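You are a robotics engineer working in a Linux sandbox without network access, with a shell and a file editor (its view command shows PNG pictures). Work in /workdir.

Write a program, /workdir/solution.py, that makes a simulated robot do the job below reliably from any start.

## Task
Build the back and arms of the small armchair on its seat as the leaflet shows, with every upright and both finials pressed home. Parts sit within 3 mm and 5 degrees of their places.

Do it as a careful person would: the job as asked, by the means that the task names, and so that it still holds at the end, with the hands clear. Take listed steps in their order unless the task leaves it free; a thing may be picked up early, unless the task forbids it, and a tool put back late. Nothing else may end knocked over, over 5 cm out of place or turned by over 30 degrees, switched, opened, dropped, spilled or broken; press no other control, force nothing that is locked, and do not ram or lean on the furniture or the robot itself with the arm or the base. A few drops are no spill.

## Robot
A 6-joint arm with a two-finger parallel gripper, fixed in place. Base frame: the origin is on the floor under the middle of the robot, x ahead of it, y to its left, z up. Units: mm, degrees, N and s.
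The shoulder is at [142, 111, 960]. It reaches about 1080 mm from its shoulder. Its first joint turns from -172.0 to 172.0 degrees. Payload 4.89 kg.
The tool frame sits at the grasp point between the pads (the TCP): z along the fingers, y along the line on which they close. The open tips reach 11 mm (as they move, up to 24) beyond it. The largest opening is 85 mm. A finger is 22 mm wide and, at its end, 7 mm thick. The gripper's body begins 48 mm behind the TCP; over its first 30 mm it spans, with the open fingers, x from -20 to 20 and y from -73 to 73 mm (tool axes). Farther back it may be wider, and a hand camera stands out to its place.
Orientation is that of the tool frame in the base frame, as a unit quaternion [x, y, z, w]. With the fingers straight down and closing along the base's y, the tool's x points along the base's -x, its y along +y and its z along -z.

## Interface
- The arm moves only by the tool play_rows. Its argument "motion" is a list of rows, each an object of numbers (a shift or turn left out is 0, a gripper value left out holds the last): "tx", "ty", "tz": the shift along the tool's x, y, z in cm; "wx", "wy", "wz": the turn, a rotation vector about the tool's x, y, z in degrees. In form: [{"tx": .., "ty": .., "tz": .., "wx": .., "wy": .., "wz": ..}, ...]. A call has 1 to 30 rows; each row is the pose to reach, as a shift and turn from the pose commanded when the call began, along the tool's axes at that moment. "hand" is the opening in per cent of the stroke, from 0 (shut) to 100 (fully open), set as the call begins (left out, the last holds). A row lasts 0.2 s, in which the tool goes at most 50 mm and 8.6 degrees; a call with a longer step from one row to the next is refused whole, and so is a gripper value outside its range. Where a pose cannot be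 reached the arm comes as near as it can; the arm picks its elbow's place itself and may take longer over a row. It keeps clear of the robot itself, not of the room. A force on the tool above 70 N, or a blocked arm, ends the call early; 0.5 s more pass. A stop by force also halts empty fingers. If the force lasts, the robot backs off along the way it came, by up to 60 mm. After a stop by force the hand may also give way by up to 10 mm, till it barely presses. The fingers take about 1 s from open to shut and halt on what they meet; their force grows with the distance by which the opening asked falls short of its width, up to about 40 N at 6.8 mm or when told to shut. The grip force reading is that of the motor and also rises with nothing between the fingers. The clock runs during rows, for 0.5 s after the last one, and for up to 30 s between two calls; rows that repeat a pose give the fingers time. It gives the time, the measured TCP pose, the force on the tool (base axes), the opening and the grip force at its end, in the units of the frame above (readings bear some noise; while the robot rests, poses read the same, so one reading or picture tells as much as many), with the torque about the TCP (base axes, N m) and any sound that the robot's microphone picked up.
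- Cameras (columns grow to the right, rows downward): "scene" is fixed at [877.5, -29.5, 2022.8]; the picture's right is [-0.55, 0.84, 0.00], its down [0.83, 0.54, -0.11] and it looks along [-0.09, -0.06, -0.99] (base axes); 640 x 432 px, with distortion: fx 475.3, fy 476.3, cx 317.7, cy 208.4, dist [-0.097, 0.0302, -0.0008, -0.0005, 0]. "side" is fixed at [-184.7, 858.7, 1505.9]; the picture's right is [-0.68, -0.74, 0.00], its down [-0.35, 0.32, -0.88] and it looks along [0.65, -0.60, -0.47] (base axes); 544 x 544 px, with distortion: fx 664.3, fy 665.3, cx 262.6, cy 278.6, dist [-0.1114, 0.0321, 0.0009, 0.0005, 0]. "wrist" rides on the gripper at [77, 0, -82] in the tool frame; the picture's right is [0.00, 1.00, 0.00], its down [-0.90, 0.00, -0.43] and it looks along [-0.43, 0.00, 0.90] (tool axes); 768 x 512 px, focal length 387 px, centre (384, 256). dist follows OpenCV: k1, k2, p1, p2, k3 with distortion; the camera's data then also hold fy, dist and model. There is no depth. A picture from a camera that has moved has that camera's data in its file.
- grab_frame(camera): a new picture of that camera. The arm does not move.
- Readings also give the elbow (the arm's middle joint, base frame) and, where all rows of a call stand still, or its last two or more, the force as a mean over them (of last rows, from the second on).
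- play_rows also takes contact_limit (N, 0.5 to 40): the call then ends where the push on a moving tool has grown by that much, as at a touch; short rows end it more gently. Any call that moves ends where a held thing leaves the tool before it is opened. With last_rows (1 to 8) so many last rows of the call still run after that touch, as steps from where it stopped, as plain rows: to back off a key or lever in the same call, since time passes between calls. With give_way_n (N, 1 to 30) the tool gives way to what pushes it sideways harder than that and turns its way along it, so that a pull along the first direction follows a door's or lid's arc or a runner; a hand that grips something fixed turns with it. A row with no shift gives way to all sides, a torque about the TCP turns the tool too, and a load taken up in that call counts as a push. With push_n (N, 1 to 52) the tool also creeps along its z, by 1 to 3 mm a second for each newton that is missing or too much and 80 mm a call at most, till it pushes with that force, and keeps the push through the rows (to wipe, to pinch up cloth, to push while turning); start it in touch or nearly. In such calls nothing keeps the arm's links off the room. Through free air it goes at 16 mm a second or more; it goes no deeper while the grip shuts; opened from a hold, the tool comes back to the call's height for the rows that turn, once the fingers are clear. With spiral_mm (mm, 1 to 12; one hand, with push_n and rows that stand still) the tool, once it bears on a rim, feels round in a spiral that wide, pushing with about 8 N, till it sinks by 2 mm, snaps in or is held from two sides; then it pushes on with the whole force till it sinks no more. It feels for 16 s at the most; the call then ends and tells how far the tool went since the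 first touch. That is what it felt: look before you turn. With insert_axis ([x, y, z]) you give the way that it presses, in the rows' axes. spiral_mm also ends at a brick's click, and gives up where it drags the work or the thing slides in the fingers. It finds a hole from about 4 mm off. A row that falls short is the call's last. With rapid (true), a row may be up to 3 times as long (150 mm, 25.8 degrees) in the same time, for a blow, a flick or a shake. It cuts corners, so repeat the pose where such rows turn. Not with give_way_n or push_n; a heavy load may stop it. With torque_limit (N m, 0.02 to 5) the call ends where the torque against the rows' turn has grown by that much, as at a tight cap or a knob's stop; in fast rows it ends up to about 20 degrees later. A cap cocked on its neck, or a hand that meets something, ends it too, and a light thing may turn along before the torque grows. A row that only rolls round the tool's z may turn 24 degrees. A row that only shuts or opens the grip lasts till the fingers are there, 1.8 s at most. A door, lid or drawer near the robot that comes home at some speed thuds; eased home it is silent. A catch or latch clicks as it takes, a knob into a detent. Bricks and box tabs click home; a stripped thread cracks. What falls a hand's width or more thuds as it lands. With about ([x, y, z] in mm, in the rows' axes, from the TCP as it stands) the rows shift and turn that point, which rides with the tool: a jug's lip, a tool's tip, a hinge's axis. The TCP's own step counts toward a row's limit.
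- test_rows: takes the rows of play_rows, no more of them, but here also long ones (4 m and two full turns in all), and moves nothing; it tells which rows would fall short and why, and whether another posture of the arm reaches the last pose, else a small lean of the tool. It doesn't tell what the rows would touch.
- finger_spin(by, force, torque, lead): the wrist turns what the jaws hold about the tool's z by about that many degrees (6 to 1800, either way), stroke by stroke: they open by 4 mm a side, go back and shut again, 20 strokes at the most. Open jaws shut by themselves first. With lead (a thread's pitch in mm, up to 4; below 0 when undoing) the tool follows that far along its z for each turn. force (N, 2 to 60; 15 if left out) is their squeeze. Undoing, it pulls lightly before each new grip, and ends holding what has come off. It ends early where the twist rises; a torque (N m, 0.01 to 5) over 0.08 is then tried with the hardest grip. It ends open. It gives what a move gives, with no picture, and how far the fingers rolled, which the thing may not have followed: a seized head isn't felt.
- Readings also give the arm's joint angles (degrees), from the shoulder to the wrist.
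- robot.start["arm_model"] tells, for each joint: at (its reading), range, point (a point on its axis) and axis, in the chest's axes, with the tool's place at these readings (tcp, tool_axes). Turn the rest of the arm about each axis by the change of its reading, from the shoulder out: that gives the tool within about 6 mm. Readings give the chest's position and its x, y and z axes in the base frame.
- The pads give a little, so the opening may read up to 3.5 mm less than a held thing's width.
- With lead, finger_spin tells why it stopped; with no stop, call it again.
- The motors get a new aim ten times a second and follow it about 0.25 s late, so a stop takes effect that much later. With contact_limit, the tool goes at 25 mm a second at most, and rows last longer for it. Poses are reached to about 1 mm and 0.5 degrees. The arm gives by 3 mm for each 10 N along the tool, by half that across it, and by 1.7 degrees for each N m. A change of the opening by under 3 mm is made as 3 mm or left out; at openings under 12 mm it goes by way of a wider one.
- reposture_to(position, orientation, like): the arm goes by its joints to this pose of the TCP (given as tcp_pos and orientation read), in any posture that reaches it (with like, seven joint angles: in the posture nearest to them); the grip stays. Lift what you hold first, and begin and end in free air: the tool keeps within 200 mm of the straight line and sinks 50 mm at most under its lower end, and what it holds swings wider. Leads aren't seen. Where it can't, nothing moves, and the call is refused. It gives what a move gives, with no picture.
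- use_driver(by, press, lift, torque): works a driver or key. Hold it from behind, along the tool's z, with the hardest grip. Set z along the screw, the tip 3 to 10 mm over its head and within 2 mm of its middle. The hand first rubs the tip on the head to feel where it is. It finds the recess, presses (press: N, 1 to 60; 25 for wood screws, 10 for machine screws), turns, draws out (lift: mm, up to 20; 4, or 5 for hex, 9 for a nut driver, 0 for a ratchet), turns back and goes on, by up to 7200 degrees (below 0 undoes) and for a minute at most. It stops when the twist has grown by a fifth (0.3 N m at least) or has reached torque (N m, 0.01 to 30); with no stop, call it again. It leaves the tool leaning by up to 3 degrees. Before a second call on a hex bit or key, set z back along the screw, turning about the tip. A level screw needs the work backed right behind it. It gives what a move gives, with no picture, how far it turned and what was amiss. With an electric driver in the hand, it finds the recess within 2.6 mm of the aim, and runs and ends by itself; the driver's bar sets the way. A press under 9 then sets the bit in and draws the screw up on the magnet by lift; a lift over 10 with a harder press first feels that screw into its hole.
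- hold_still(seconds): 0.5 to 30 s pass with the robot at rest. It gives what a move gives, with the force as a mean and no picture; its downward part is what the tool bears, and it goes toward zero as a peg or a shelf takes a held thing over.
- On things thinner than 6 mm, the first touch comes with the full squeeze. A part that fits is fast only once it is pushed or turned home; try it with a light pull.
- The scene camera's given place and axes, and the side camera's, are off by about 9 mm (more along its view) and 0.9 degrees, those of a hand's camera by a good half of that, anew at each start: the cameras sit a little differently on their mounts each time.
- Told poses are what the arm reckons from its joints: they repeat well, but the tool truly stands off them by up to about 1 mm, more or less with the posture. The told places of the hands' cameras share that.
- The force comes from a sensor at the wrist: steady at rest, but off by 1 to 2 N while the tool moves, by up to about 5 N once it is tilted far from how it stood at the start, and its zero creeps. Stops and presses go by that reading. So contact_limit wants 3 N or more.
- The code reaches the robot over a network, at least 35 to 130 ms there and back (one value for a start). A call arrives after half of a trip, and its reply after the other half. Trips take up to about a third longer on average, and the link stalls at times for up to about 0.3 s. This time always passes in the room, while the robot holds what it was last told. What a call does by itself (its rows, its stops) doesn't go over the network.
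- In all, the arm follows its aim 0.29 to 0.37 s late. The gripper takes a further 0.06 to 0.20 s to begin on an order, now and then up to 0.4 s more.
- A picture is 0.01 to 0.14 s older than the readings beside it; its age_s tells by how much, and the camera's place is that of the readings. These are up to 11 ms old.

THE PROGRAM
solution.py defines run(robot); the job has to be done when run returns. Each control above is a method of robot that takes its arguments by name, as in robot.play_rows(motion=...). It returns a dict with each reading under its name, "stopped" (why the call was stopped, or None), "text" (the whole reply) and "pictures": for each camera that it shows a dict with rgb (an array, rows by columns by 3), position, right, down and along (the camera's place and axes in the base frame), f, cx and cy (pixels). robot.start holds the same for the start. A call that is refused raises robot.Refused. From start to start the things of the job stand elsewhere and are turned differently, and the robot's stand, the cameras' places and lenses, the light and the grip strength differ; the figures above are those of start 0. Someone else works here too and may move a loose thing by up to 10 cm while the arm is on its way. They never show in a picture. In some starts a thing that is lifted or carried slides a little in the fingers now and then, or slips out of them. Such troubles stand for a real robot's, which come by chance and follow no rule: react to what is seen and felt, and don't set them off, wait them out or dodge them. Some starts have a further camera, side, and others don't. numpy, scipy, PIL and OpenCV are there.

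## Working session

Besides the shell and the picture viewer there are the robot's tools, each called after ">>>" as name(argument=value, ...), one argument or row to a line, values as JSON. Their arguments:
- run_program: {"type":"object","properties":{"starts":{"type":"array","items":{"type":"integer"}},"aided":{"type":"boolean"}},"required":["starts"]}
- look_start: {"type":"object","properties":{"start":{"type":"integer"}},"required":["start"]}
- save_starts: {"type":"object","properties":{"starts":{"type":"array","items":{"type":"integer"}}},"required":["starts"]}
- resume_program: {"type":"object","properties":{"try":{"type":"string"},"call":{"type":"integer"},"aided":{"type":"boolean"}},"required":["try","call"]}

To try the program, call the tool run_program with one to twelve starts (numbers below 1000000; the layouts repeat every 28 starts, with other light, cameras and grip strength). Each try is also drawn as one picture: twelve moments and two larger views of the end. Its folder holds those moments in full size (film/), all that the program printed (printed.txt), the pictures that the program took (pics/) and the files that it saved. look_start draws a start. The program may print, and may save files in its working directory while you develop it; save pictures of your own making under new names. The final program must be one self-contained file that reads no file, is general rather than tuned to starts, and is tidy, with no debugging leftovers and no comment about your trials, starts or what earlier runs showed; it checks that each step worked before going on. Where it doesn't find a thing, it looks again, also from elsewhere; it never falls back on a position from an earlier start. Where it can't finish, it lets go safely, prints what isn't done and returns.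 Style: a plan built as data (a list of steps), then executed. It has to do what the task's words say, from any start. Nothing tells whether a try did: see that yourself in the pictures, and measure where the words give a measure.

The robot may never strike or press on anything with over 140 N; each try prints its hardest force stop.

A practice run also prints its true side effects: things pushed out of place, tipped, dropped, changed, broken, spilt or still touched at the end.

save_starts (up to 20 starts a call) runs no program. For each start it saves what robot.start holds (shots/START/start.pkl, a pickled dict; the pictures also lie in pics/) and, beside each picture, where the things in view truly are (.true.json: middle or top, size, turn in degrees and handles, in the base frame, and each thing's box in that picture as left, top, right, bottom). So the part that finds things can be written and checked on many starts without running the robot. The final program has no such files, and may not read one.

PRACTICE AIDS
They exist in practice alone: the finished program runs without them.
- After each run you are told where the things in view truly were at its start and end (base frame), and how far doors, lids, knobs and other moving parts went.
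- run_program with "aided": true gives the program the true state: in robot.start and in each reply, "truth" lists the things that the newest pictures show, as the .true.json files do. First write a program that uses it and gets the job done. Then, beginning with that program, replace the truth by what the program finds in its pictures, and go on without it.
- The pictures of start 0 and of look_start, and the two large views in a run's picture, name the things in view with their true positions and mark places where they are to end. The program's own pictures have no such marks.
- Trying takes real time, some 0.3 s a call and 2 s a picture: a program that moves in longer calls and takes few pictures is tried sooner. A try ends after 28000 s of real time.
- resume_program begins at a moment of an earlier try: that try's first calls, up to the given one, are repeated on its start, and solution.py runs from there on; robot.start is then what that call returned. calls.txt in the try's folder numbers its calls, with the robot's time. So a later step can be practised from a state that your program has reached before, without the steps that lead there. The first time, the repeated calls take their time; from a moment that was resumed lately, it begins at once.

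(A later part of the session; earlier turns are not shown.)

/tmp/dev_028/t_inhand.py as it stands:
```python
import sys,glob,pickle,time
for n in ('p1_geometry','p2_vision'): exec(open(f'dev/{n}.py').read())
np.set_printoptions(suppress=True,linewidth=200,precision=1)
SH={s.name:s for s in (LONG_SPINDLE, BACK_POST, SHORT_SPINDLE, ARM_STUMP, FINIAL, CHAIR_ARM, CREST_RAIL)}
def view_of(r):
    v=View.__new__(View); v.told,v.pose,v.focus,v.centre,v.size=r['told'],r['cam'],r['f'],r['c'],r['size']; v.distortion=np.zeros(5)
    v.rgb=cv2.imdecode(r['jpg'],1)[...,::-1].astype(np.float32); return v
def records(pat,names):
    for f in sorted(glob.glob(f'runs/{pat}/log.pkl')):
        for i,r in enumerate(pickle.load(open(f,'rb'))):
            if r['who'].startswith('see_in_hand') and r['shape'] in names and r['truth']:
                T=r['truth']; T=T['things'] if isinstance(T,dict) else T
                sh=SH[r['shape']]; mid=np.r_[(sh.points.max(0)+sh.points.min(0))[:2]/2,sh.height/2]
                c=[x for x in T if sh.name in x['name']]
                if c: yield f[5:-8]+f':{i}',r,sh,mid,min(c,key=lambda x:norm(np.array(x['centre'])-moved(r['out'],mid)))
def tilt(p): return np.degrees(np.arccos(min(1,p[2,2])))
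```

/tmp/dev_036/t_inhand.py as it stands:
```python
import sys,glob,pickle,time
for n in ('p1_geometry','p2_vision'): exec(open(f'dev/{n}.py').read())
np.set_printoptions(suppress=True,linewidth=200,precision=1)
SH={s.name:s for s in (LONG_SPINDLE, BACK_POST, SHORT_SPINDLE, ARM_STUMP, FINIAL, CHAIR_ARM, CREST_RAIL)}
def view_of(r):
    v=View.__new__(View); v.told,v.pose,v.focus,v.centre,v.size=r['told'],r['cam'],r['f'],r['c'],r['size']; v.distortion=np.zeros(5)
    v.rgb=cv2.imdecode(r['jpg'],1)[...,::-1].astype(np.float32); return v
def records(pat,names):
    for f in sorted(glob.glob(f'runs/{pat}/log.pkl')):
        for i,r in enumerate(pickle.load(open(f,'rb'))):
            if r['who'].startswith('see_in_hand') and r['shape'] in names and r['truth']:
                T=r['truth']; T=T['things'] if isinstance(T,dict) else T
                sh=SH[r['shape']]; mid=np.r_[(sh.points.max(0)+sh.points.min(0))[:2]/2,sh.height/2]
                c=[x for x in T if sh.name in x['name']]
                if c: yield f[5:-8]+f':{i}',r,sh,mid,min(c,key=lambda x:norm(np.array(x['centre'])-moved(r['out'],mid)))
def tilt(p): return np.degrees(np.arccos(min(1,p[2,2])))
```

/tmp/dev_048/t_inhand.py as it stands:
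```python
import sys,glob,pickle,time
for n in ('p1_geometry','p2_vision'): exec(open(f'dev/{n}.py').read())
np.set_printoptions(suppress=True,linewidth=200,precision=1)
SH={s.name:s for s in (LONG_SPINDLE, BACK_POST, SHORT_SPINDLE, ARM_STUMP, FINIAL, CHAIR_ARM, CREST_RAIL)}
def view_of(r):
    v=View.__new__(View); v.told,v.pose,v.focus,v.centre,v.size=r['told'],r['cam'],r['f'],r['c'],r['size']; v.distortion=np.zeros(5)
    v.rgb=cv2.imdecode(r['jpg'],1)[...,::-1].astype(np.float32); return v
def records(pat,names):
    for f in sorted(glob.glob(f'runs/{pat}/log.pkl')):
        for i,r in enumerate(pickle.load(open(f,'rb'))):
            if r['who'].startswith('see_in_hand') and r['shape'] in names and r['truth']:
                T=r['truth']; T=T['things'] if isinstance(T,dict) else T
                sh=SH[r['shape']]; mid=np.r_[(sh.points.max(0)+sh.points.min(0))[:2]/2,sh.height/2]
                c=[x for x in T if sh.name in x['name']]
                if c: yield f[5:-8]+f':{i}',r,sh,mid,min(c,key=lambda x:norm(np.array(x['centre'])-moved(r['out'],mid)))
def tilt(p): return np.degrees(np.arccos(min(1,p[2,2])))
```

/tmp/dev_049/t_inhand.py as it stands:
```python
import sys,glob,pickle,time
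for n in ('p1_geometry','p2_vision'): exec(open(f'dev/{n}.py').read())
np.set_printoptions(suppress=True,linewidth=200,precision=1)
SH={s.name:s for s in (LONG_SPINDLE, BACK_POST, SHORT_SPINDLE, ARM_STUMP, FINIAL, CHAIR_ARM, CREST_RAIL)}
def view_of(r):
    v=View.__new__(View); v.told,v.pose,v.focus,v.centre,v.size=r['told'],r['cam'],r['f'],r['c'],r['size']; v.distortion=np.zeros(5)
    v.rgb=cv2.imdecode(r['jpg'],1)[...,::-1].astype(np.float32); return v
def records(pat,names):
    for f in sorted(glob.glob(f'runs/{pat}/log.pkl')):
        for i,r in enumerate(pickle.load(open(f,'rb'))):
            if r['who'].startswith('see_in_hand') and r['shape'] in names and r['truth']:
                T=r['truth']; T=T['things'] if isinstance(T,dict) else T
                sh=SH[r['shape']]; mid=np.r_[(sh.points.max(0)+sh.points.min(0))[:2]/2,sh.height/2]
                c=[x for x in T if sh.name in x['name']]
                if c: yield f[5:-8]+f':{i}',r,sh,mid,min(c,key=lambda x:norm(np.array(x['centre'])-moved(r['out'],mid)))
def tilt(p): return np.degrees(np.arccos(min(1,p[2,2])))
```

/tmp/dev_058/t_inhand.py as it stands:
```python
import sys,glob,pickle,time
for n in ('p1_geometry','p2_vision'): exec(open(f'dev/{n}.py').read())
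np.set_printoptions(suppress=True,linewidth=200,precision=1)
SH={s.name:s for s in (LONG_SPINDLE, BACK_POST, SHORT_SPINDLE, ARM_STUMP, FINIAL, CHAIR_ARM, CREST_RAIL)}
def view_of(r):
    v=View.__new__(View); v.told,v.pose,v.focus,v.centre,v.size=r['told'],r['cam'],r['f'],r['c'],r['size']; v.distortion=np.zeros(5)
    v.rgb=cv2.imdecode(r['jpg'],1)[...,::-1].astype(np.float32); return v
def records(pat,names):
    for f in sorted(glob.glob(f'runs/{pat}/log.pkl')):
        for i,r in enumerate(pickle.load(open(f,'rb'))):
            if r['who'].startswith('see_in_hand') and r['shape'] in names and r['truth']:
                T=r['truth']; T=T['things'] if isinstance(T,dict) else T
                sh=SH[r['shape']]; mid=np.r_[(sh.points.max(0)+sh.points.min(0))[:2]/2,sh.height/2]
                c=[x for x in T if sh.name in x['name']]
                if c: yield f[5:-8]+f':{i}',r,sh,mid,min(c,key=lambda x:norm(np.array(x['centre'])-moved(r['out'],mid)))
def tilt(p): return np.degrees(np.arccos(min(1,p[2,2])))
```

```bash
cd /workdir && sed -n 1,470p dev/p4_job.py
```

```text
# ---------------------------------------------------------------- choosing grips

APPROACH = 75
LIFT = 45
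HOVER = 30


@dataclass(frozen=True, eq=False)
class Grip:
    """A way to hold a part, in the part's frame.

    pose: the tool; hinge: the pads' middle, y along the closing line; cost: how little it is liked.
    With a roll, the hand comes in leaning sideways and the part tips to suit as the fingers shut.
    """
    pose: np.ndarray
    hinge: np.ndarray
    width: float
    cost: float = 0.0
    roll: float = 0.0

    @property
    def opening(self):
        return round(self.width + 12 + abs(self.roll) / 2)

    @property
    def entry(self):
        return self.hinge @ frame(roll=self.roll) @ inverse(self.hinge) @ self.pose


def tips_at(point, yaw, lean, gap):
    """The tool pose that has the lowest edge of the finger tips at a point."""
    return tool_pose(point, yaw, lean) @ frame(-11 * np.sign(lean), 0, -tip_reach(gap))


def tip_grip(shape, x, y, z, yaw, lean, width, cost, roll=0):
    """A grip on a board with the finger tips, which come down to the height z; the pads bear evenly around x, y."""
    angle, depth = np.radians(abs(lean)), shape.height - z
    ahead = min(22 * np.cos(angle), depth / np.tan(angle)) if lean else 0
    behind = min(37 * np.sin(angle), depth * np.tan(angle))
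    edge = moved(frame(x, y, z, yaw), (np.sign(lean) * (behind - ahead) / 2, 0, 0))
    return Grip(tips_at(edge, yaw, lean, width), frame(x, y, z + 10, yaw), width, cost, roll)


def standing_grip(shape, station, lean, setback, cost):
    """A grip on a turning that stands upright, at some height on it."""
    width = 2 * shape.radius(station + np.arange(-14, 15)).max()
    return Grip(backed(tool_pose(station * UP, 0, lean), setback), frame(z=station), width, cost)


def lying_grips(shape, makeshift):
    """Ways to hold a turning that lies on its side; leaning toward its foot lets the hand stand it up."""
    if makeshift:
        ways = product(shape.held_at + np.arange(-42, 170, 21), (0, 180), range(-45, 46, 15))
    else:
        ways = product([shape.held_at], [0], (-45, -55))
    for station, yaw, lean in ways:
        if 15 < station < shape.height - 10:
            pose = tips_at((moved(shape.flat, station * UP)[0], 0, 2.5), yaw, lean, 2 * shape.radius(station))
            yield Grip(inverse(shape.flat) @ pose, frame(z=station), 2 * shape.radius(station),
                       abs(station - shape.held_at) / 15 + abs(lean) / 15)


def rail_grips(makeshift, lying):
    """Ways to hold the rail. One that lies on its side is scooped up where it curves off the table."""
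    leans = range(-45, 31 if makeshift else 16, 15)
    if lying and makeshift:
        for rest, y, yaw, lean in product(CREST_RAIL.rests[1:], (0, -30, 30), (-90, 90), leans):
            section = moved(rest, Board.solid(rail_outline(np.array([y])), CREST_RAIL.height))
            point, width = (*section.mean(axis=0)[:2], section[:, 2].max() - 15), np.ptp(section[:, 0])
            yield Grip(inverse(rest) @ tips_at(point, yaw, lean, width), inverse(rest) @ frame(*point, yaw), width,
                       abs(y) / 10 + abs(lean) / 15)
        return
    if lying:
        ways = product((0, -30, 30, -120, 120), (-45, 45))
    else:
        ways = product(range(-90, 91, 30), (0, -8, 8, -16, 16)) if makeshift else product(range(-40, 41, 10), [0])
    for (y, roll), side, lean in product(ways, (-90, 90), leans):
        yield tip_grip(CREST_RAIL, bow(y), y, 12, side + np.degrees(np.arctan(y / 277)), lean, 20.5,
                       abs(y) / 10 + abs(lean) / 15 + abs(roll) / 5, roll)


@lru_cache(maxsize=None)
def grips(shape, makeshift=False, lying=False):
    """Ways to hold a part, best first; makeshift ones only serve to bring it nearer."""
    if shape is CREST_RAIL:
        found = rail_grips(makeshift, lying)
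    elif lying:
        found = lying_grips(shape, makeshift)
    elif shape is CHAIR_ARM and makeshift:
        found = [tip_grip(shape, x, 0, 3, yaw, lean, 33 - x * 0.046, abs(x + 95) / 15 + abs(lean) / 15)
                 for x, yaw, lean in product(range(-170, 0, 25), (0, 180), range(-45, 46, 15))]
    elif shape is CHAIR_ARM:  # near enough to its front end for the camera to see that
        found = [tip_grip(shape, x, 0, 3, 0, lean, 33 - x * 0.046, abs(x + 115) / 10 + abs(lean) / 15)
                 for x, lean in product((-115, -128, -145), (-15, 0, 10, 20, 30))]
    elif shape is FINIAL:
        found = [standing_grip(shape, shape.held_at, lean, 13, abs(lean - 30) / 5) for lean in (30, 20, 40)]
    else:
        found = [standing_grip(shape, shape.held_at + higher, 45, 11, higher / 12) for higher in (0, 20, 40)]
    return sorted(found, key=lambda grip: grip.cost)


def roomiest(relief, place, tool, opening, lift, spins=False):
    """A part's pose, spun about its upright axis if it may be, and the room that this leaves the hand."""
    def leeway(pose):
        way_in = [backed(pose @ tool, APPROACH * share) for share in (0, 1 / 3, 2 / 3, 1)]
        return relief.leeway([raised(pose @ tool, lift), *way_in], hand_points(opening))

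    poses = [place]
    if spins and place[2, 2] > 0.9:
        poses = [frame(*place[:3, 3], bearing(place[:3, 3]) + turn) for turn in sorted(range(-75, 76, 5), key=abs)]
    return max(((pose, leeway(pose)) for pose in poses), key=lambda pair: pair[1])


def choose_grip(relief, options, source, target, lift, spins=False):
    """The best grip that works at both places, with the part's poses there, or None."""
    best, best_cost = None, np.inf
    for grip in options:
        if grip.cost - 2 < best_cost:
            start, room = roomiest(relief, source, grip.entry, grip.opening, LIFT, spins)
            end, more_room = roomiest(relief, target, grip.pose, grip.opening, lift, spins) if room else (None, 0)
            cost = grip.cost - min(room, more_room) / 6
            if more_room and cost < best_cost:
                best, best_cost = (grip, start, end), cost
    return best


def usable(relief, options, place, lift=LIFT, spins=False):
    """The grips that work at a place."""
    return [grip for grip in options if roomiest(relief, place, grip.entry, grip.opening, lift, spins)[1]]


def touches(part):
    """Tool poses and openings that put the finger tips on a part: on a board's top, or astride a turning."""
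    shape, leans = part.shape, (0, 15, 30, 45, 55)
    if isinstance(shape, Turning) and part.lying:
        heading = np.degrees(np.arctan2(*part.pose[1::-1, 2]))
        stations = sorted(range(12, int(shape.height) - 8, 14), key=lambda z: -shape.radius(z))
        for z, turn, lean in product(stations, (0, 180), leans):
            gap = round(1.6 * shape.radius(z))
            yield tips_at(moved(part.pose, z * UP) + 0.4 * gap * UP, heading + turn, lean, gap), gap
    else:
        middle = moved(part.pose, shape.centre)
        top = middle - Relief(0, [part]).room(middle[None], 6) * UP
        yield from ((tips_at(top, bearing(top), lean, 14), 14) for lean in leans)


def strokes(part, relief):
    """Clear ways to draw a part: toward the base, or a lying turning also along its length."""
    shape, middle = part.shape, moved(part.pose, part.shape.centre)
    for length, turn in product((55, 25), (0, -30, 30, -60, 60, -90, 90)):
        way = moved(frame(yaw=bearing(middle) + turn), (-length, 0, 0))
        if all(relief.room(moved(part.pose, shape.points) + share * way, 15 * share) > -1 for share in (0.3, 0.6, 1)):
            yield way
    if isinstance(shape, Turning) and part.lying:
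        heights = np.arange(4, shape.height, 6)
        underside = moved(part.pose, np.outer(heights, UP)) - np.outer(shape.radius(heights), UP)
        along = unit(part.pose[:3, 2] * [1, 1, 0])
        for way in np.outer((-70, -35, 70, 35), along * np.sign(along @ (middle - BASE_AXIS))):
            if all(relief.room(underside + share * way, 0) > -4 for share in (0.3, 0.6, 1)):
                yield way


# ---------------------------------------------------------------- finding things

MIDWAY = tool_pose((450, 0, 1130), 0, 0)
PARKING = [tool_pose((250, y, 1130), np.sign(y) * 60, 0) for y in (-450, 450)]
LEAST_SHARE = {SEAT: 0.6, TALL_RACK: 0.6, SHORT_RACK: 0.6, CHAIR_ARM: 0.6, LEAFLET: 0.05}
SEAT_VIEWS = ((75, 5, 290), (0, 0, 290), (-75, 5, 290), (-30, 35, 260), (10, 45, 230))


class Bench:
    """The robot and what it knows of the table."""

    def __init__(self, robot):
        self.robot, self.hand = robot, Hand(robot)
        self.mount = self.scene_error = np.eye(4)
        self.table, self.table_top = TABLE_HEIGHT, None
        self.chair, self.leaflet = Thing(SEAT), Thing(LEAFLET)
        self.racks = [stocked_rack(shape) for shape in STOCK]
        self.loose = [Thing(shape) for shape in (CHAIR_ARM, CHAIR_ARM, CREST_RAIL)]

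    def relief(self, *ignored, planned=()):
        standing = [self.chair, *self.racks, self.leaflet, *self.loose, *planned]
        things = [thing for base in standing for thing in (base, *base.load)]
        return Relief(self.table, [thing for thing in things if thing not in ignored])

    def hand_with_load(self):
        return np.vstack([hand_points(round(self.hand.gap))]
                         + [moved(part.pose, part.shape.points) for part in self.hand.load])

    def way_to(self, goal):
        corners = route(self.hand.place, goal, self.relief(), self.hand_with_load())
        if corners is None:
            raise Trouble("there is no free way for the hand")
        return corners

    def travel(self, goal):
        for corner in self.way_to(goal)[1:]:
            self.hand.glide(frame(*corner) @ FINGERS_DOWN)
        self.hand.tare()

    def look(self, last_row=FINGER_ROW):
        view = View(self.robot.grab_frame(camera="wrist")["pictures"]["wrist"], last_row)
        view.pose = view.told @ self.mount
        return view

    def look_at(self, points, yaw, lean, distance):
        """A picture of the points from the free pose nearest to the wanted one."""
        relief, middle = self.relief(), (points.min(axis=0) + points.max(axis=0)) / 2
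        changes = product((0, -20, 20, -45, 45, -70, 70), (0, 10, -10, 20, -20, 30), (0, 40, 80, 140, 220))
        for turn, tilt, farther in sorted(changes, key=lambda change: np.abs(change) @ [1 / 3, 1, 1 / 4]):
            pose = viewing_pose(middle, yaw + turn, lean + tilt, distance + farther)
            if in_sight(pose, points) and relief.allows(pose, self.hand_with_load(), 30):
                self.travel(pose)
                return self.look()
        raise Trouble("there is no free place to look from")

    def overviews(self):
        """Pictures of the table: from the fixed camera with the arm drawn aside, then from the wrist."""
        for parking in sorted(PARKING, key=lambda pose: norm(pose - self.hand.place)):
            self.travel(MIDWAY)
            self.travel(parking)
            view = View(self.robot.grab_frame(camera="scene")["pictures"]["scene"])
            view.pose = self.scene_error @ view.told
            self.table_top = table_top(view)
            yield view
        for x, y in product((700, 880), (-500, -250, 0, 250, 500)):
            point = np.array([[x, y, self.table]])
            yield self.look_at(point, bearing(point[0]), 10, 520)

    def surveys(self, sought):
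        """Where each overview shows wood that the things other than the sought ones don't account for."""
        for view in self.overviews():
            survey = Survey(view, *self.table_top)
            for thing in (self.chair, *self.racks, *self.loose):
                if thing not in sought:
                    survey.discount(thing)
            yield survey

    def take_stock(self, sought):
        """Finds these things roughly, wherever they are on the table; each is sought among what the others leave."""
        sought, surveys = list(sought), []
        for survey in self.surveys(sought):
            surveys.append(survey)
            while sought:
                pose, share = max((survey.find(sought[0]) for survey in surveys), key=lambda match: match[1])
                if share < LEAST_SHARE.get(sought[0].shape, 0.38):
                    break
                thing = sought.pop(0)
                thing.pose = pose
                for survey in surveys:
                    survey.discount(thing)
            else:
                return
        raise Trouble(f"the {sought[0].shape.name} isn't to be seen")

    def survey(self, _):
        """Finds all things, and calibrates the cameras on the seat."""
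        self.hand.glide(raised(self.hand.place, max(0, MIDWAY[2, 3] - self.hand.place[2, 3])))
        things = [self.chair, *self.racks, self.leaflet, *self.loose]
        self.take_stock(things)
        rough, middle = self.chair.pose, [(-70, 0, SEAT.height)]
        views = [self.look_at(moved(rough, middle), bearing(rough[:3, 3]), 10, 330)]
        seat = match_holes(views[0], rough[:3, 3], self.table)
        if seat is None:
            raise Trouble("the seat's holes aren't to be seen")
        correction = frame(*(seat - rough)[:2, 3])
        self.scene_error = correction @ self.scene_error
        self.table_top[0].shift(correction)
        for thing in things:
            thing.pose = correction @ thing.pose
        self.chair.pose = seat
        for turn, lean, distance in SEAT_VIEWS:
            views.append(self.look_at(moved(seat, middle), bearing(seat[:3, 3]) + turn, lean, distance))
        for _ in range(2):
            mount, seat, error = calibrate(views, seat)
        if error > 0.6:
            raise Trouble("the wrist camera can't be calibrated")
        self.mount, self.chair.pose, self.table = mount, seat, seat[2, 3]

    def candidates(self, thing, view):
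        """Poses near its own that a thing may have in a picture, each with its share and whether it is propped."""
        shape, centre = thing.shape, moved(thing.pose, thing.shape.centre)
        others = [other for other in (self.chair, *self.racks) if other is not thing]
        chart = Chart.around(centre, 330, 2.0, self.table)
        wood = chart.lay_out(view, view.woodness())
        for other in others:
            wood *= 1 - chart.shadow(other.pieces(), other.pose, view.eye)
        wood += marks_on_seat(view, chart, self.chair)
        ground = Relief(self.table, others + [part for part in self.loose if part is not thing])
        yaws = coordinates(thing.pose @ inverse(thing.rest))[3] + np.arange(-15, 16, 3)
        for level in shape.rests if shape is CREST_RAIL else (thing.rest, frame(yaw=180) @ thing.rest):
            rest = level
            for margin in (7, 2, 0):
                pieces = [moved(rest, piece) for piece in shape.pieces]
                _, rough = match_shape(chart, wood, pieces, yaws, view.eye, centre, 45)
                propped = rest is not level
                pose, share = fit_contour(view, shape, rough @ rest, [6, 6, 0, 0, 0, 3], 8, not propped, inverse(rest))
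                yield pose, share, propped
                base = pose @ inverse(rest)
                rest = inverse(base) @ ground.bedded(shape, base @ level, margin)
                if thing in self.racks or moved(rest - level, shape.balance)[2] < 3:
                    break

    def close_looks(self, thing):
        for turn, lean in ((0, 25), (-35, 15), (35, 15)):
            yaw = bearing(moved(thing.pose, thing.shape.centre)) + turn
            yield self.look_at(moved(thing.pose, np.vstack(thing.shape.pieces)), yaw, lean, 330)

    def locate(self, thing):
        """Finds a rack or a board exactly, near where it is thought to be; returns the picture."""
        for view in self.close_looks(thing):
            pose, share, propped = max(self.candidates(thing, view), key=lambda fit: fit[1] + sum(
                fit_contour(view, part.shape, fit[0] @ part.pose, [1, 1, 0, 0, 0, 0], 3)[1] for part in thing.load))
            if share > 0.55:
                thing.pose, thing.propped = pose, propped
                if view.shows(view.project(moved(pose, np.vstack(thing.shape.pieces)))).all():
                    return view
        raise Trouble(f"the {thing.shape.name} isn't where it was seen")

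    def pinpoint(self, part):
        """Finds a loose turning exactly, if it is near its pose; it takes several pictures to tell how high it lies."""
        def agreement(pose, _, propped):
            return np.mean([fit_contour(view, part.shape, pose, [0.6, 0.6, 0.6, 0, 0, 0], 4, not propped)[1]
                            for view in views])

        with suppress(Trouble):
            views = list(self.close_looks(part))
            best = max((fit for view in views for fit in self.candidates(part, view)), key=lambda fit: agreement(*fit))
            if agreement(*best) > 0.6:
                part.pose, _, part.propped = best
                return True
        return False

    def seek(self, part):
        """Finds a loose turning. From afar it is easily mistaken, so likely places are checked from close by."""
        if self.pinpoint(part):
            return
        for survey in self.surveys([part]):
            for _ in range(3):
                part.pose, share = survey.find(part)
                if share > 0.2 and self.pinpoint(part):
                    return
                survey.discount(part)
        raise DeadEnd(f"the {part.shape.name} isn't to be seen")


# ---------------------------------------------------------------- handling parts

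TIPPED = raised(grounded(frame(lean=60) @ CREST_RAIL.rests[-1], CREST_RAIL.points), 8)
POKES = np.vstack([np.zeros(3), at_height(arc(0, 0, 2.4, count=6), 0)])
ROCKING = np.diff(np.vstack([POKES, 1.6 * POKES[::-1]]), axis=0)

# How far a held part may be off in the fingers, as shifts and turns about the pads: while it sits firmly and after
# a slip; then the pitches and the level shifts that a slip may leave it at.
UPRIGHT_PLAY = ((0.5, 0.5, 0, 0.3, 1.5, 0.3), (8, 0.5, 8, 0.3, 8, 0.3), range(-36, 37, 12), [0])
PLAY = {
    FINIAL: ((0.5, 0.5, 0, 0.3, 0.3, 0.3), (1, 0.5, 2, 0.3, 0.3, 0.3), [0], [0]),
    CHAIR_ARM: ((2, 0.5, 0, 0.3, 1.5, 0.3), (3, 0.5, 2, 0.3, 4, 0.3), range(-36, 37, 6), range(-10, 11, 5)),
    CREST_RAIL: ((0.5, 0.5, 0, 0.3, 1.5, 0.7), (0.5, 0.5, 2, 0.3, 4, 0.7), range(-36, 37, 6), [0]),
}


class Workshop(Bench):
    """The bench, with ways to handle parts and to join them."""

    def __init__(self, robot):
        super().__init__(robot)
        self.grip = None

    @property
    def held(self):
        return self.hand.load[0]

    @property
    def pads(self):
        """The grip's hinge in the held part's frame, as the part now sits."""
        pads = self.grip.hinge.copy()
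        pads[:3, 3] = moved(inverse(self.grip.pose @ self.held.pose), pads[:3, 3])
        return pads

    @property
    def slide(self):
        """How far the held part has slid down in the fingers."""
        return self.pads[2, 3] - self.grip.hinge[2, 3]

    def confirm(self, part, pose, least):
        """Checks by a picture that a part is still at a pose; returns that pose refined, and the share that fits."""
        hidden = self.table + TALL_RACK.height - pose[2, 3] if part.carrier else -np.inf
        seen, share = fit_contour(self.look(), part.shape, pose, [2, 2, 0, 0, 0, 0], 8,
                                  not (part.carrier or part.propped), inverse(part.rest), hidden)
        if share < least or norm(difference(pose, seen)[:3]) > 5:
            raise Trouble(f"the {part.shape.name} isn't where it was")
        return pose if part.carrier else seen, share

    def come_to(self, part, grip, pose):
        """Brings the open fingers to a part, with a look at it on the way; returns the tool's goal.

        The rail is looked at from nearer its end. A board is looked at once more, as a shift along it can't be felt.
        """
        approach = backed(pose @ grip.entry, APPROACH)
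        peek, behind = advanced(approach, -70), moved(inverse(approach) @ pose, part.shape.points)[:, 0].max()
        wanted = part.shape is CREST_RAIL and behind > 90 and self.relief().allows(peek, self.hand_with_load(), 12)
        self.travel(peek if wanted else approach)
        pose, share = self.confirm(part, pose, 0.35)
        if wanted:
            self.hand.glide(approach)
        self.hand.settle(pose @ grip.entry)
        if isinstance(part.shape, Board):
            self.confirm(part, pose, 0.85 * share)
        return pose @ grip.entry

    def grasp(self, part, grip, pose):
        """Shuts the fingers on a part."""
        hand, name = self.hand, part.shape.name
        hand.set_gap(grip.opening)
        tool = self.come_to(part, grip, pose)
        hand.tare()
        hand.set_gap(0)
        if abs(hand.gap - grip.width) > 5:
            hand.set_gap(grip.opening)
            raise Trouble(f"the fingers missed the {name}")
        slack = difference(hand.place, tool)
        if part in self.loose:
            self.loose.remove(part)
        part.put(frame(slack[0], 0, slack[2]) @ inverse(grip.pose), hand)
        self.grip = grip
        hand.relax()

    def take(self, part, grip, pose):
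        self.grasp(part, grip, pose)
        if not self.hand.lift(LIFT):
            raise Trouble(f"the {part.shape.name} doesn't come free")

    def let_go(self, pose, carrier=None):
        if carrier is None:
            self.loose.append(self.held)
        self.held.put(pose, carrier)
        self.hand.set_gap(self.grip.opening)
        self.hand.glide(backed(self.hand.place, APPROACH), 20)

    def lose(self, part):
        part.put(NOWHERE @ part.shape.flat)
        self.loose.append(part)

    def bring(self, pose):
        """Moves the held part gently to a pose close by."""
        self.hand.settle(pose @ inverse(self.held.pose))

    def on_table(self, points):
        """Whether all points lie over the table, well within its edges."""
        chart, top = self.table_top
        return all(top[chart.cells(points + offset)].all() for offset in at_height(arc(0, 0, 32, count=4), 0))

    def free_spots(self, part, rest):
        """Poses on the bare table that a part could be put down at, the nearest first."""
        relief = self.relief(part)
        here = moved(part.place, part.shape.centre)[:2]
        spots = sorted(product(range(520, 1000, 40), range(-640, 640, 40)),
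                       key=lambda spot: norm(spot - here) + 2 * max(norm(spot - BASE_AXIS[:2]), 750))
        for (x, y), turn in product(spots, (0, 30, -30, 60, -60, 90, -90, 120, -120)):
            pose = frame(x, y, self.table, bearing((x, y)) + turn) @ rest
            rim = moved(pose, part.shape.points)
            if self.on_table(rim) and relief.room(rim, 36) > -1:
                yield pose

    def put_down(self, spot):
        """Lowers the held part onto the table; one that hangs askew in the fingers turns level as it lands."""
        tool, shape = spot @ raised(self.grip.pose, self.slide), self.held.shape
        height = LIFT + self.table - moved(tool @ self.held.pose, shape.points)[:, 2].min()
```

```bash
cd /workdir && sed -n 471,945p dev/p4_job.py
```

```text
        self.travel(raised(tool, height))
        if self.hand.shift(-(height + 20) * UP, 1.5, limit=6) or self.hand.gap < 3:
            raise Trouble(f"the {shape.name} doesn't come to rest")
        self.let_go(spot)

    def relocate(self, part, options, spots):
        """Puts a part down at the first spot that one of these grips can take it to; returns whether it could."""
        relief = self.relief(part)
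        options = usable(relief, options, part.pose)
        for spot in spots if options else ():
            if choice := choose_grip(relief, options, part.pose, spot, LIFT):
                grip = choice[0]
                points = np.vstack([hand_points(grip.opening), moved(inverse(grip.pose), part.shape.points)])
                if route(raised(part.pose, LIFT) @ grip.entry, raised(spot, LIFT) @ grip.pose, relief, points):
                    self.take(part, grip, part.pose)
                    self.put_down(spot)
                    return True
        return False

    def move_aside(self, part, proper, later):
        """Puts a part where one of the proper grips will work among the later relief; returns whether it could."""
        def serves(spot):
            farther = frame(*20 * unit((spot[:3, 3] - BASE_AXIS) * [1, 1, 0])) @ spot
            return usable(later, usable(later, proper, farther), spot)

        spots = filter(serves, self.free_spots(part, part.rest))
        return self.relocate(part, grips(part.shape, True, part.lying), spots)

    def drag(self, part):
        """Draws a part that is out of reach or hemmed in to a better place, with the finger tips on its top."""
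        hand, relief, middle = self.hand, self.relief(part), moved(part.pose, part.shape.centre)
        for way, (tool, gap) in product(strokes(part, relief), touches(part)):
            poses = [raised(tool, HOVER), *(frame(*share * way) @ tool for share in (0, 0.5, 1))]
            if self.on_table(np.array([middle + 1.5 * way])) and relief.leeway(poses, hand_points(gap)):
                hand.set_gap(gap)
                self.travel(raised(tool, HOVER))
                if hand.shift(-(HOVER + 6) * UP, 1.5, limit=4):
                    raise Trouble(f"the fingers missed the {part.shape.name}")
                hand.shift(-3 * UP, 1)
                hand.shift(way, 3)
                hand.set_gap(hand.gap + 4)
                hand.shift(HOVER * UP, 8)
                part.pose = frame(*way) @ part.pose
                return
        raise Trouble(f"the {part.shape.name} is out of reach")

    def find(self, thing):
        """Locates a thing. A rail on its side is stood up; one that is upside down is first tipped onto its side."""
        if isinstance(thing.shape, Turning):
            return self.seek(thing)
        for _ in range(6):
            view = self.locate(thing)
            if thing.shape is not CREST_RAIL:
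                return
            on_side = abs(thing.pose[2, 2]) < 0.7
            if on_side:
                ahead, across = bearing(thing.pose[:3, 3]), np.degrees(np.arctan2(*thing.pose[1::-1, 2]))
                yaw = ahead + wrapped(2 * (across - ahead)) / 2
                view = self.look_at(moved(thing.pose, CREST_RAIL.points), yaw, 35, 260)
            thing.pose = turned_as_seen(view, thing.pose)
            if not thing.lying:
                return
            options = grips(CREST_RAIL, not on_side, True)
            rest = CREST_RAIL.flat if on_side else TIPPED
            if not (self.relocate(thing, options, self.free_spots(thing, rest))
                    or self.move_aside(thing, options, self.relief(thing))):
                self.drag(thing)
        raise Trouble("the crest rail can't be stood up")

    def fetch(self, step):
        """Takes a part of the step's kind; returns its pose at home, spun to suit the hand."""
        home, lift, spins = self.chair.place @ step.place, step.lift, isinstance(step.shape, Turning)
        stock = [part for parts in (self.loose, *(rack.load for rack in self.racks)) for part in parts
                 if part.shape is step.shape]
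        part = min(stock, key=lambda part: (
            part.carrier is not None, norm(moved(part.place, part.shape.centre)[:2] - BASE_AXIS[:2])))
        for _ in range(6):
            self.find(part.carrier or part)
            relief, options = self.relief(part), grips(part.shape, False, part.lying)
            if choice := choose_grip(relief, options, part.place, home, lift, spins):
                grip, source, home = choice
                self.take(part, grip, source)
                return home
            proper = usable(relief, options, home, lift, spins)
            if part.carrier or not proper:
                break
            if not self.move_aside(part, proper, relief):
                self.drag(part)
        raise Trouble(f"there is no room to take the {step.shape.name}")

    def viewpoint(self, step, home):
        """The tool pose for a look at the held part before it goes in: above its joint, or for a board short of it."""
        offset = frame(-45, 0, 10) if isinstance(step.shape, Board) else frame()
        return raised(home @ offset, step.lift) @ inverse(self.held.pose)

    def see_in_hand(self, felt=False):
        """Measures how the part sits in the fingers; returns the picture.

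        A slide and a shift along the hand's heading look alike, so the shift is left free once the height is felt.
        """
        part, shape, pads = self.held, self.held.shape, self.pads
        view = self.look(None if shape is FINIAL else FINGER_ROW)
        firm, slipped, pitches, shifts = PLAY.get(shape, UPRIGHT_PLAY)

        def fit(slide, pitch, shift):
            hinge = frame(shift, 0, slide) @ pads
            guess = part.place @ pads @ frame(lean=pitch) @ inverse(hinge)
            pose, share = fit_contour(view, shape, guess, slipped, 10, about=hinge)
            return share - (abs(pitch) + abs(shift)) / 300, pose, hinge

        spread = np.multiply(firm, (6, 1, 1, 1, 2, 1) if felt else 1)
        pose, share = fit_contour(view, shape, part.place, spread, 10, about=pads)
        if share < 0.85:
            slides = np.arange(self.grip.hinge[2, 3], shape.height + 14, 7) - pads[2, 3]
            fits = [fit(*guess) for guess in product(slides, pitches, shifts)]
            score, rough, hinge = max(fits, key=lambda fit: fit[0])
            if score > max(share, 0.45) + 0.1:
                pose, share = fit_contour(view, shape, rough, slipped, 5, about=hinge)
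        if share > 0.45:
            part.pose = inverse(self.hand.place) @ pose
            if isinstance(shape, Board) or view.shows(view.project(moved(pose, HOLE_DEPTH * UP))):
                return view
        raise Trouble(f"the {shape.name} doesn't sit right in the fingers")

    @staticmethod
    def see_hole(view, shape, home):
        """How far the hole that an upright goes into shows from its place."""
        place = moved(home, (HOLE_DEPTH - CHAMFER) * UP)
        pixel = hole_centre(view, view.brightness(), place, shape.radius(5), 4)
        return np.zeros(3) if pixel is None else view.on_level(pixel, place[2]) - place

    def find_post(self, place):
        """Where the top of a post is: it has some play in its hole."""
        best = (0, place)
        for turn, lean in ((0, 30), (35, 20), (-35, 40)):
            view = self.look_at(place[None], bearing(self.chair.place[:3, 3]) + turn, lean, 170)
            best = max(best, post_top(view, place, 2.2 * POKES), key=lambda fit: fit[0])
            if best[0] > 0.9:
                break
        if best[0] < 0.7:
            raise Trouble("a back post doesn't show in its place")
        return best[1]

    def note_touch(self, level):
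        """Corrects the held part's height in the fingers, now that it is known to bear at this level."""
        part = self.held
        part.pose = inverse(self.hand.place) @ raised(part.place, level - part.place[2, 3])

    def hop(self, goal):
        """Moves the held turning a short way; returns whether it then sits in the fingers as before."""
        hand, part, gap = self.hand, self.held, self.hand.gap
        try:
            hand.glide(goal, **({"contact_limit": 8} if goal[2, 3] < hand.place[2, 3] - 3 else {}))
        except Trouble:
            return False
        return abs(hand.gap - gap) < 1 and (part.shape is FINIAL or fit_contour(
            self.look(), part.shape, part.place, UPRIGHT_PLAY[0], 10, about=self.pads)[1] > 0.6)

    def carry(self, step, home):
        """Carries a turning to its viewpoint in short hops, as one that slides down drags its foot.

        Returns its pose at home, spun anew if it has slid.
        """
        hand, part = self.hand, self.held
        for attempt in range(6):
            self.see_in_hand()
            if attempt:
                home, room = roomiest(self.relief(), home, inverse(part.pose), self.grip.opening, step.lift, True)
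                if not room:
                    break
            corners = self.way_to(self.viewpoint(step, home))
            if all(self.hop(stop) for leg in zip(corners, corners[1:]) for stop in between(*leg, 40, 15)):
                return home
            hand.set_gap(0)
            if hand.gap < 3 or not hand.lift(LIFT):
                break
        raise Trouble(f"the {part.shape.name} doesn't stay in the fingers")

    def touch_off(self, home):
        """Finds the height of the held upright's foot by a touch on the seat beside its hole."""
        beside = raised(home @ frame(-18), HOLE_DEPTH)
        self.bring(raised(beside, 15))
        if self.hand.shift(-30 * UP, 1.2, limit=4):
            raise Trouble(f"the {self.held.shape.name} doesn't touch the seat")
        self.note_touch(beside[2, 3])

    def feel_down(self, level, depth, limit=5):
        """Lowers the held part until it bears; returns how far above the level it then is."""
        hand = self.hand
        for goal, pace in ((level + depth - 7, 1.2), (level - 6, 1.5)):
            way = goal - self.held.place[2, 3]
            if way < 0 and not hand.shift(way * UP, pace, limit):
                break
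        if hand.gap < 3:
            raise Trouble(f"the {self.held.shape.name} has slipped out")
        return self.held.place[2, 3] - level

    def enter(self, step, home):
        """Feels the held part into its joint, as far as it goes without force."""
        hand, level = self.hand, home[2, 3]
        home = self.carry(step, home)
        for attempt in range(4):
            felt_slide = self.slide
            if attempt:
                hand.shift((level + step.lift - self.held.place[2, 3]) * UP, 3)
                hand.settle(self.viewpoint(step, home))
            view = self.see_in_hand(felt=attempt > 0)
            if step.shape is FINIAL and self.slide > 5:
                raise Trouble("the finial has slid in the fingers")
            drift = abs(self.slide - felt_slide) if attempt else norm(self.pads - self.grip.hinge)
            if step.is_upright and drift > 2.5:
                self.touch_off(home)
                continue
            aim = frame(*self.see_hole(view, step.shape, home)) @ home if step.is_upright else home
            self.bring(raised(aim, step.depth + 8))
            hand.tare()
            for poke in POKES:
                if poke.any():
                    hand.shift(4 * UP, 2)
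                    hand.shift((moved(aim, poke) - self.held.place[:3, 3]) * [1, 1, 0], 2)
                left = self.feel_down(level, step.depth)
                if step.slack <= left < step.depth - 1:  # on the chamfer, which guides it in
                    left = self.feel_down(level, step.depth, 9)
                if left < step.slack:
                    return
                if left > step.depth + 1.5:
                    self.note_touch(level + step.depth)
                if left > step.depth + 1.5 or left > step.depth - 9 and not attempt:
                    break
        raise Trouble(f"the {step.shape.name} doesn't go into its place")

    def level_out(self, points):
        """Turns the held board level about the highest of these points, lest it wedge; returns that point's height."""
        self.see_in_hand()
        x, y, _, yaw, *_ = coordinates(self.held.place)
        height = moved(self.held.place, points)[:, 2].max()
        self.bring(frame(x, y, height + 1, yaw))
        return height

    def slip_over(self, step, home, tops):
        """Slips the held board's holes over the posts' tops, one after the other; returns the height it is then at."""
        span = tops[-1] - tops[0]
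        slant = frame(yaw=np.degrees(np.arctan2(-span[0], span[1])), roll=2.5) if span.any() else frame(
            yaw=coordinates(home)[3])
        self.travel(self.viewpoint(step, home))
        self.see_in_hand()
        if self.slide > 5:
            raise Trouble(f"the {step.shape.name} has slid in the fingers")
        for poke in POKES:
            for top, hole in zip(tops, step.holes):
                self.bring(frame(*top + poke + 5 * UP) @ slant @ frame(*-hole))
                if not self.hand.shift(-(15 if top is tops[-1] else 10) * UP, 1.2, limit=5):
                    break
            height = self.level_out(step.holes)
            if height < top[2] - 5:
                return height
        raise Trouble(f"the {step.shape.name} doesn't go over the posts")

    def lower(self, step, home, height):
        """Lowers the held board along the posts in stages, feels it onto the other uprights and lets it go.

        One that stops a little short wherever it is tried may be home after all, and have slid in the fingers.
        """
        level, pokes, stops = home[2, 3], cycle(POKES), 0
        poke = next(pokes)
        for _ in range(12):
            self.bring(frame(*poke[:2], height - level) @ home)
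            free = self.hand.shift(-min(45, height - level + 6) * UP, 1.5, limit=5)
            height = self.level_out(step.shape.rim)
            stops += not free
            if height - level < step.slack + 8 * (stops > len(POKES)):
                with suppress(Trouble):
                    self.bring(raised(home, height + 1 - level))
                return self.let_go(step.place, self.chair)
            if not free:
                poke, height = next(pokes), height + 4
        raise Trouble(f"the {step.shape.name} doesn't go onto the uprights")

    def see_threaded(self, step, home):
        """Where a board on the posts is: a look from above shows its place, and one aslant its height."""
        points, heading = moved(home, step.shape.points), bearing(home[:3, 3])
        looks = [(self.look_at(points, heading, 0, 260), [1, 1, 0, 0, 0, 1.5]),
                 (self.look_at(points, heading + 60 * np.sign(step.place[1, 3]), 40, 260), [0.3, 0.3, 2, 0.5, 1, 0])]

        def fit(pose):
            shares = []
            for view, spread in 2 * looks:
                pose, share = fit_contour(view, step.shape, pose, spread, 8)
                shares.append(share)
            return np.mean(shares[2:]), pose

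        share, pose = max((fit(raised(home, rise)) for rise in (0, 6, 12)), key=lambda fit: fit[0])
        if share < 0.5:
            raise Trouble(f"the {step.shape.name} doesn't show in its place")
        return pose

    def tamp(self, part):
        """Presses a part home from above with the shut fingers."""
        hand, top = self.hand, moved(part.place, part.shape.height * UP)
        tools = [backed(tool_pose(top, bearing(top), lean), tip_reach(0)) @ frame(y=3.5) for lean in (0, 10, 20, 30)]
        tool = next((tool for tool in tools if reachable(raised(tool, LIFT))), tools[-1])
        hand.set_gap(0)
        self.travel(raised(tool, LIFT))
        if hand.shift(-(LIFT + 7) * UP, 1.5, limit=5):
            self.lose(part)
            raise Trouble(f"the {part.shape.name} has fallen from its place")
        was_home = hand.place[2, 3] < tool[2, 3] + 1
        snapped = hand.press(35, ROCKING)
        hand.shift(LIFT * UP, 8)
        if not (snapped or was_home):
            raise Trouble(f"the {part.shape.name} can't be pressed home")

    def fitted(self, step):
        return next((part for part in self.chair.load if part.pose is step.place), None)

    # ------------------------------------------------------------ the steps

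    def lay_ready(self, _):
        """Moves the boards that the uprights would put out of reach."""
        uprights = [Thing(step.shape, self.chair.place @ step.place) for step in PLAN if step.is_upright]
        stock = [part for rack in self.racks for part in rack.load]
        for thing in (*self.racks, *self.loose):
            self.find(thing)
        for board in list(self.loose):
            step = next(step for step in PLAN if step.shape is board.shape)
            later = self.relief(board, *stock, planned=uprights)
            proper = usable(later, grips(board.shape), self.chair.place @ step.place, step.lift)
            if not usable(later, proper, board.pose):
                self.move_aside(board, proper, later)

    def press_in(self, step):
        """Takes an upright or a finial and presses it home."""
        snapped = False
        if not self.fitted(step):
            self.enter(step, self.fetch(step))
            snapped = self.hand.press(30)
            self.let_go(step.place, self.chair)
        if not snapped:
            self.tamp(self.fitted(step))

    def thread(self, step):
        """Threads a board over the posts and lowers it onto the uprights."""
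        home = self.chair.place @ step.place
        if not self.fitted(step):
            tops = [self.find_post(place) for place in moved(raised(home, step.depth), step.holes)]
            self.fetch(step)
            self.lower(step, home, self.slip_over(step, home, tops))
        for retaken in range(3):
            pose = self.see_threaded(step, home)
            height = moved(pose, step.shape.rim)[:, 2].max()
            if height - home[2, 3] < 4.5 and (retaken or norm(moved(pose - home, step.shape.centre)[:2]) < 2.2):
                return
            self.grasp(self.fitted(step), self.grip, pose)
            self.lower(step, home, height + 4)
        raise Trouble(f"the {step.shape.name} stays above its place")

    # ------------------------------------------------------------ when a step fails

    def set_back(self):
        """Puts the held part down on the table, where it can be taken anew."""
        hand, part, relief = self.hand, self.held, self.relief()
        lying = isinstance(part.shape, Turning) and (part.shape is not FINIAL or part.lying)
        rest = part.shape.flat if lying else part.rest
        start = hand.place
        if not hand.lift(max(40 - relief.room(moved(part.place, part.shape.points), 12), 1)):
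            hand.glide(start)
            self.let_go(part.place)
            raise DeadEnd(f"the {part.shape.name} is stuck")
        for spot in self.free_spots(part, rest):
            tool = raised(spot @ raised(self.grip.pose, self.slide), 20)
            if relief.leeway([tool, raised(tool, LIFT), backed(tool, APPROACH)], hand_points(self.grip.opening)) > 9:
                return self.put_down(spot)
        raise Trouble(f"there is no room to put the {part.shape.name} down")

    def free_hand(self):
        """Leaves the hand empty and clear of everything."""
        hand = self.hand
        if hand.load:
            hand.set_gap(0)
            if hand.gap > 3:
                with suppress(Trouble):
                    self.see_in_hand()
                return self.set_back()
            self.lose(self.held)
        if not self.relief().allows(hand.place, self.hand_with_load(), 3):
            hand.set_gap(hand.gap + 10)
            hand.glide(backed(hand.place, APPROACH), 20)

    def carry_out(self, step):
        for attempt in range(6):
            try:
                if attempt:
                    self.free_hand()
                    if step.action is not Workshop.survey:
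                        self.take_stock(self.racks + [part for part in self.loose if isinstance(part.shape, Board)])
                return step.action(self, step)
            except Trouble as trouble:
                reason = trouble
        raise DeadEnd(reason)

    def withdraw(self):
        """Ends with the hand empty and drawn back; a part that can't be put aside is lowered where it is."""
        with suppress(Trouble, DeadEnd):
            self.free_hand()
        try:
            if self.hand.load:
                self.hand.shift((self.table - self.hand.place[2, 3]) * UP, 3, limit=5)
                self.let_go(self.held.place)
            self.travel(min(PARKING, key=lambda pose: norm(pose - self.hand.place)))
        except Trouble as trouble:
            print(f"The arm isn't drawn back, as {trouble}.")


# ---------------------------------------------------------------- the plan

@dataclass(frozen=True, eq=False)
class Step:
    """One step of the job.

    place: the part's pose on the seat; depth: the length of its way in; slack: how much of that may be left
    when it first bears; holes: where the posts pass through it.
    """
    name: str
    action: object
    shape: object = None
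    place: np.ndarray = None
    depth: float = 0.0
    slack: float = 0.0
    holes: np.ndarray = None

    @property
    def is_upright(self):
        return self.depth == HOLE_DEPTH

    @property
    def lift(self):
        """How far above its place the part is brought in."""
        return self.depth + (HOVER if self.is_upright else 14 if isinstance(self.shape, Board) else 20)


def upright(shape, x, y):
    return Step(f"press in {shape.name}", Workshop.press_in, shape, frame(x, y, FOOT), HOLE_DEPTH, 12.7)


def board(shape, y, level, posts):
    holes = np.array([(0.0, post - y, 0) for post in posts])
    return Step(f"put on {shape.name}", Workshop.thread, shape, frame(0, y, level), POST_TOP - level, 6, holes)


def finial(y):
    return Step("press on finial", Workshop.press_in, FINIAL, frame(0, y, FINIAL_LEVEL), POST_TOP - FINIAL_LEVEL, 7)


PLAN = [
    Step("find the parts", Workshop.survey),
    Step("lay the boards ready", Workshop.lay_ready),
    *(upright(LONG_SPINDLE, bow(y), y) for y in sorted(SPINDLE_ROW, key=abs)),
    *(upright(BACK_POST, 0, y) for y in SIDES),
    *(upright(SHORT_SPINDLE, -83, y) for y in SIDES),
    *(upright(ARM_STUMP, -166, y) for y in SIDES),
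    *(board(CHAIR_ARM, y, ARM_LEVEL, [y]) for y in SIDES),
    board(CREST_RAIL, 0, RAIL_LEVEL, SIDES),
    *(finial(y) for y in SIDES),
]


def run(robot):
    shop, steps = Workshop(robot), list(PLAN)
    try:
        while steps:
            shop.carry_out(steps[0])
            steps.pop(0)
    except DeadEnd as reason:
        print(f"Stopped, as {reason}. Not done: {', '.join(step.name for step in steps)}.")
    shop.withdraw()
```

```bash
cd /workdir && ls dev runs | head -250 | tr '\n' ' '; echo; cat dev/t_edge.py; grep -n "turned_as_seen" -r dev | grep -v '\.pyc'
```

```text
dev: again.py ba1.py base.py build.sh coarse.py ed.py he0.npy log.sh mock.py multi.py outl.py p1_geometry.py p2_vision.py p3_motion.py p4_job.py prof.py prof2.py rect.py res.py resume.sh shapefit.py show.py st.sh steps.py t_all.py t_col.py t_draw.py t_edge.py t_ends.py t_expo.py t_fin.py t_holes.py t_holes2.py t_inhand.py t_locate.py t_loose.py t_railz.py t_scene.py t_seat.py t_seat2.py t_snap.py t_snap2.py t_survey.py t_wood.py tail.py x_again.py x_drag.py x_drop.py x_fell.py x_fin.py x_high.py x_lost.py x_par.py x_pile.py x_post.py x_reach.py x_slide.py x_slip.py x_sp.py x_stop.py x_toss.py  runs: 003_start1 004_start0 005_start0 006_start0 007_start0 008_start0 009_start0 010_start11 011_start1 011_start2 011_start5 012_start1 013_start5 014_start0 014_start10 014_start11 014_start15 014_start16 014_start22 014_start3 014_start4 014_start6 014_start7 014_start8 014_start9 015_start3 016_start3 017_start0 017_start12 017_start13 017_start14 017_start16 017_start17 017_start18 017_start19 017_start4 017_start6 017_start7 017_start8 018_start19 019_start0 019_start1 019_start11 019_start19 019_start2 019_start20 019_start21 019_start23 019_start24 019_start25 019_start26 019_start27 020_start0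 021_start7 022_start19 022_start23 023_start28 023_start31 023_start33 023_start35 023_start37 023_start38 023_start39 023_start44 023_start47 023_start49 023_start50 023_start51 024_start31 024_start33 024_start49 025_start31 025_start33 026_start57 026_start58 026_start60 026_start62 026_start64 026_start68 026_start69 026_start70 026_start71 026_start73 026_start74 026_start76 027_start71 027_start73 027_start76 028_start56 028_start59 028_start61 028_start63 028_start65 028_start66 028_start67 028_start72 028_start75 028_start77 028_start78 028_start79 035_start5035 035_start5046 035_start5050 035_start5073 035_start5084 035_start5091 035_start5106 035_start5111 035_start5115 035_start5117 035_start61 035_start72 036_start5111 037_start5111 038_start5111 039_start5111 040_start5111 041_start5106 042_start5106 043_start5106 044_start5111 045_start5111 046_start5111 047_start5111 048_start5111 049_start100 049_start102 049_start104 049_start105 049_start106 049_start109 049_start110 049_start84 049_start87 049_start88 049_start91 049_start95 050_start91 051_start111 051_start112 051_start113 051_start114 051_start115 051_start116 052_start113 053_start114 054_start115 055_start111 056_start111 057_start114 058_start104 058_start106 058_start110 058_start117 058_start118 058_start119 058_start120 058_start121 058_start122 058_start123 058_start124 058_start84 059_start123 060_start119 061_start119 062_start119 063_start125 063_start126 063_start127 063_start128 063_start129 063_start130 063_start131 063_start132 063_start133 063_start134 063_start135 063_start136 
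exec(open('dev/t_inhand.py').read())
r=pickle.load(open('runs/063_start135/log.pkl','rb'))[87]; v=view_of(r); sh=CHAIR_ARM
c=moved(r['out'],sh.centre); yaw=coordinates(r['out'])[3]
chart=Chart.around(c,330,2.0,r['out'][2,3]); wood=chart.lay_out(v,v.woodness())
for rest in sh.rests:
    _,rough=match_shape(chart,wood,[moved(rest,p) for p in sh.pieces],yaw+np.arange(-15,16,3),v.eye,c,45)
    p,share=fit_contour(v,sh,rough@rest,[6,6,0,0,0,3],8,True,inverse(rest)); print(coordinates(p),round(share,2))
    if share>0.9: best=p
top=moved(inverse(best),v.eye)[2]>0; print(top, moved(inverse(best),v.eye))
g=np.stack(np.meshgrid(np.arange(-200,20,0.2),np.arange(-22,22,0.2)),-1)
pts=np.concatenate([g,np.full(g.shape[:2]+(1,),18.0*top)],-1)
im=np.stack([v.sample(v.rgb[...,k],v.project(moved(best,pts))) for k in (2,1,0)],-1)
cv2.imwrite('pics/show.png',im)
L=v.brightness()
for x in (-83,-166):
    print(np.array([[v.sample(L,v.project(moved(best,[[x+dx,dy,18*top]])))[0] for dx in range(-12,13,2)] for dy in range(-8,9,2)]).round())
dev/tail.py:284:_tas = turned_as_seen
dev/tail.py:287:def turned_as_seen(view, pose):
dev/mock.py:38:turned_as_seen=lambda v,p:p
dev/p2_vision.py:279:def turned_as_seen(view, pose):
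dev/p4_job.py:530:            thing.pose = turned_as_seen(view, thing.pose)
dev/x_fell.py:2:_slip0, _tas1, _find0 = Workshop.slip_over, turned_as_seen, Workshop.find
dev/x_fell.py:25:def turned_as_seen(view, pose):
```

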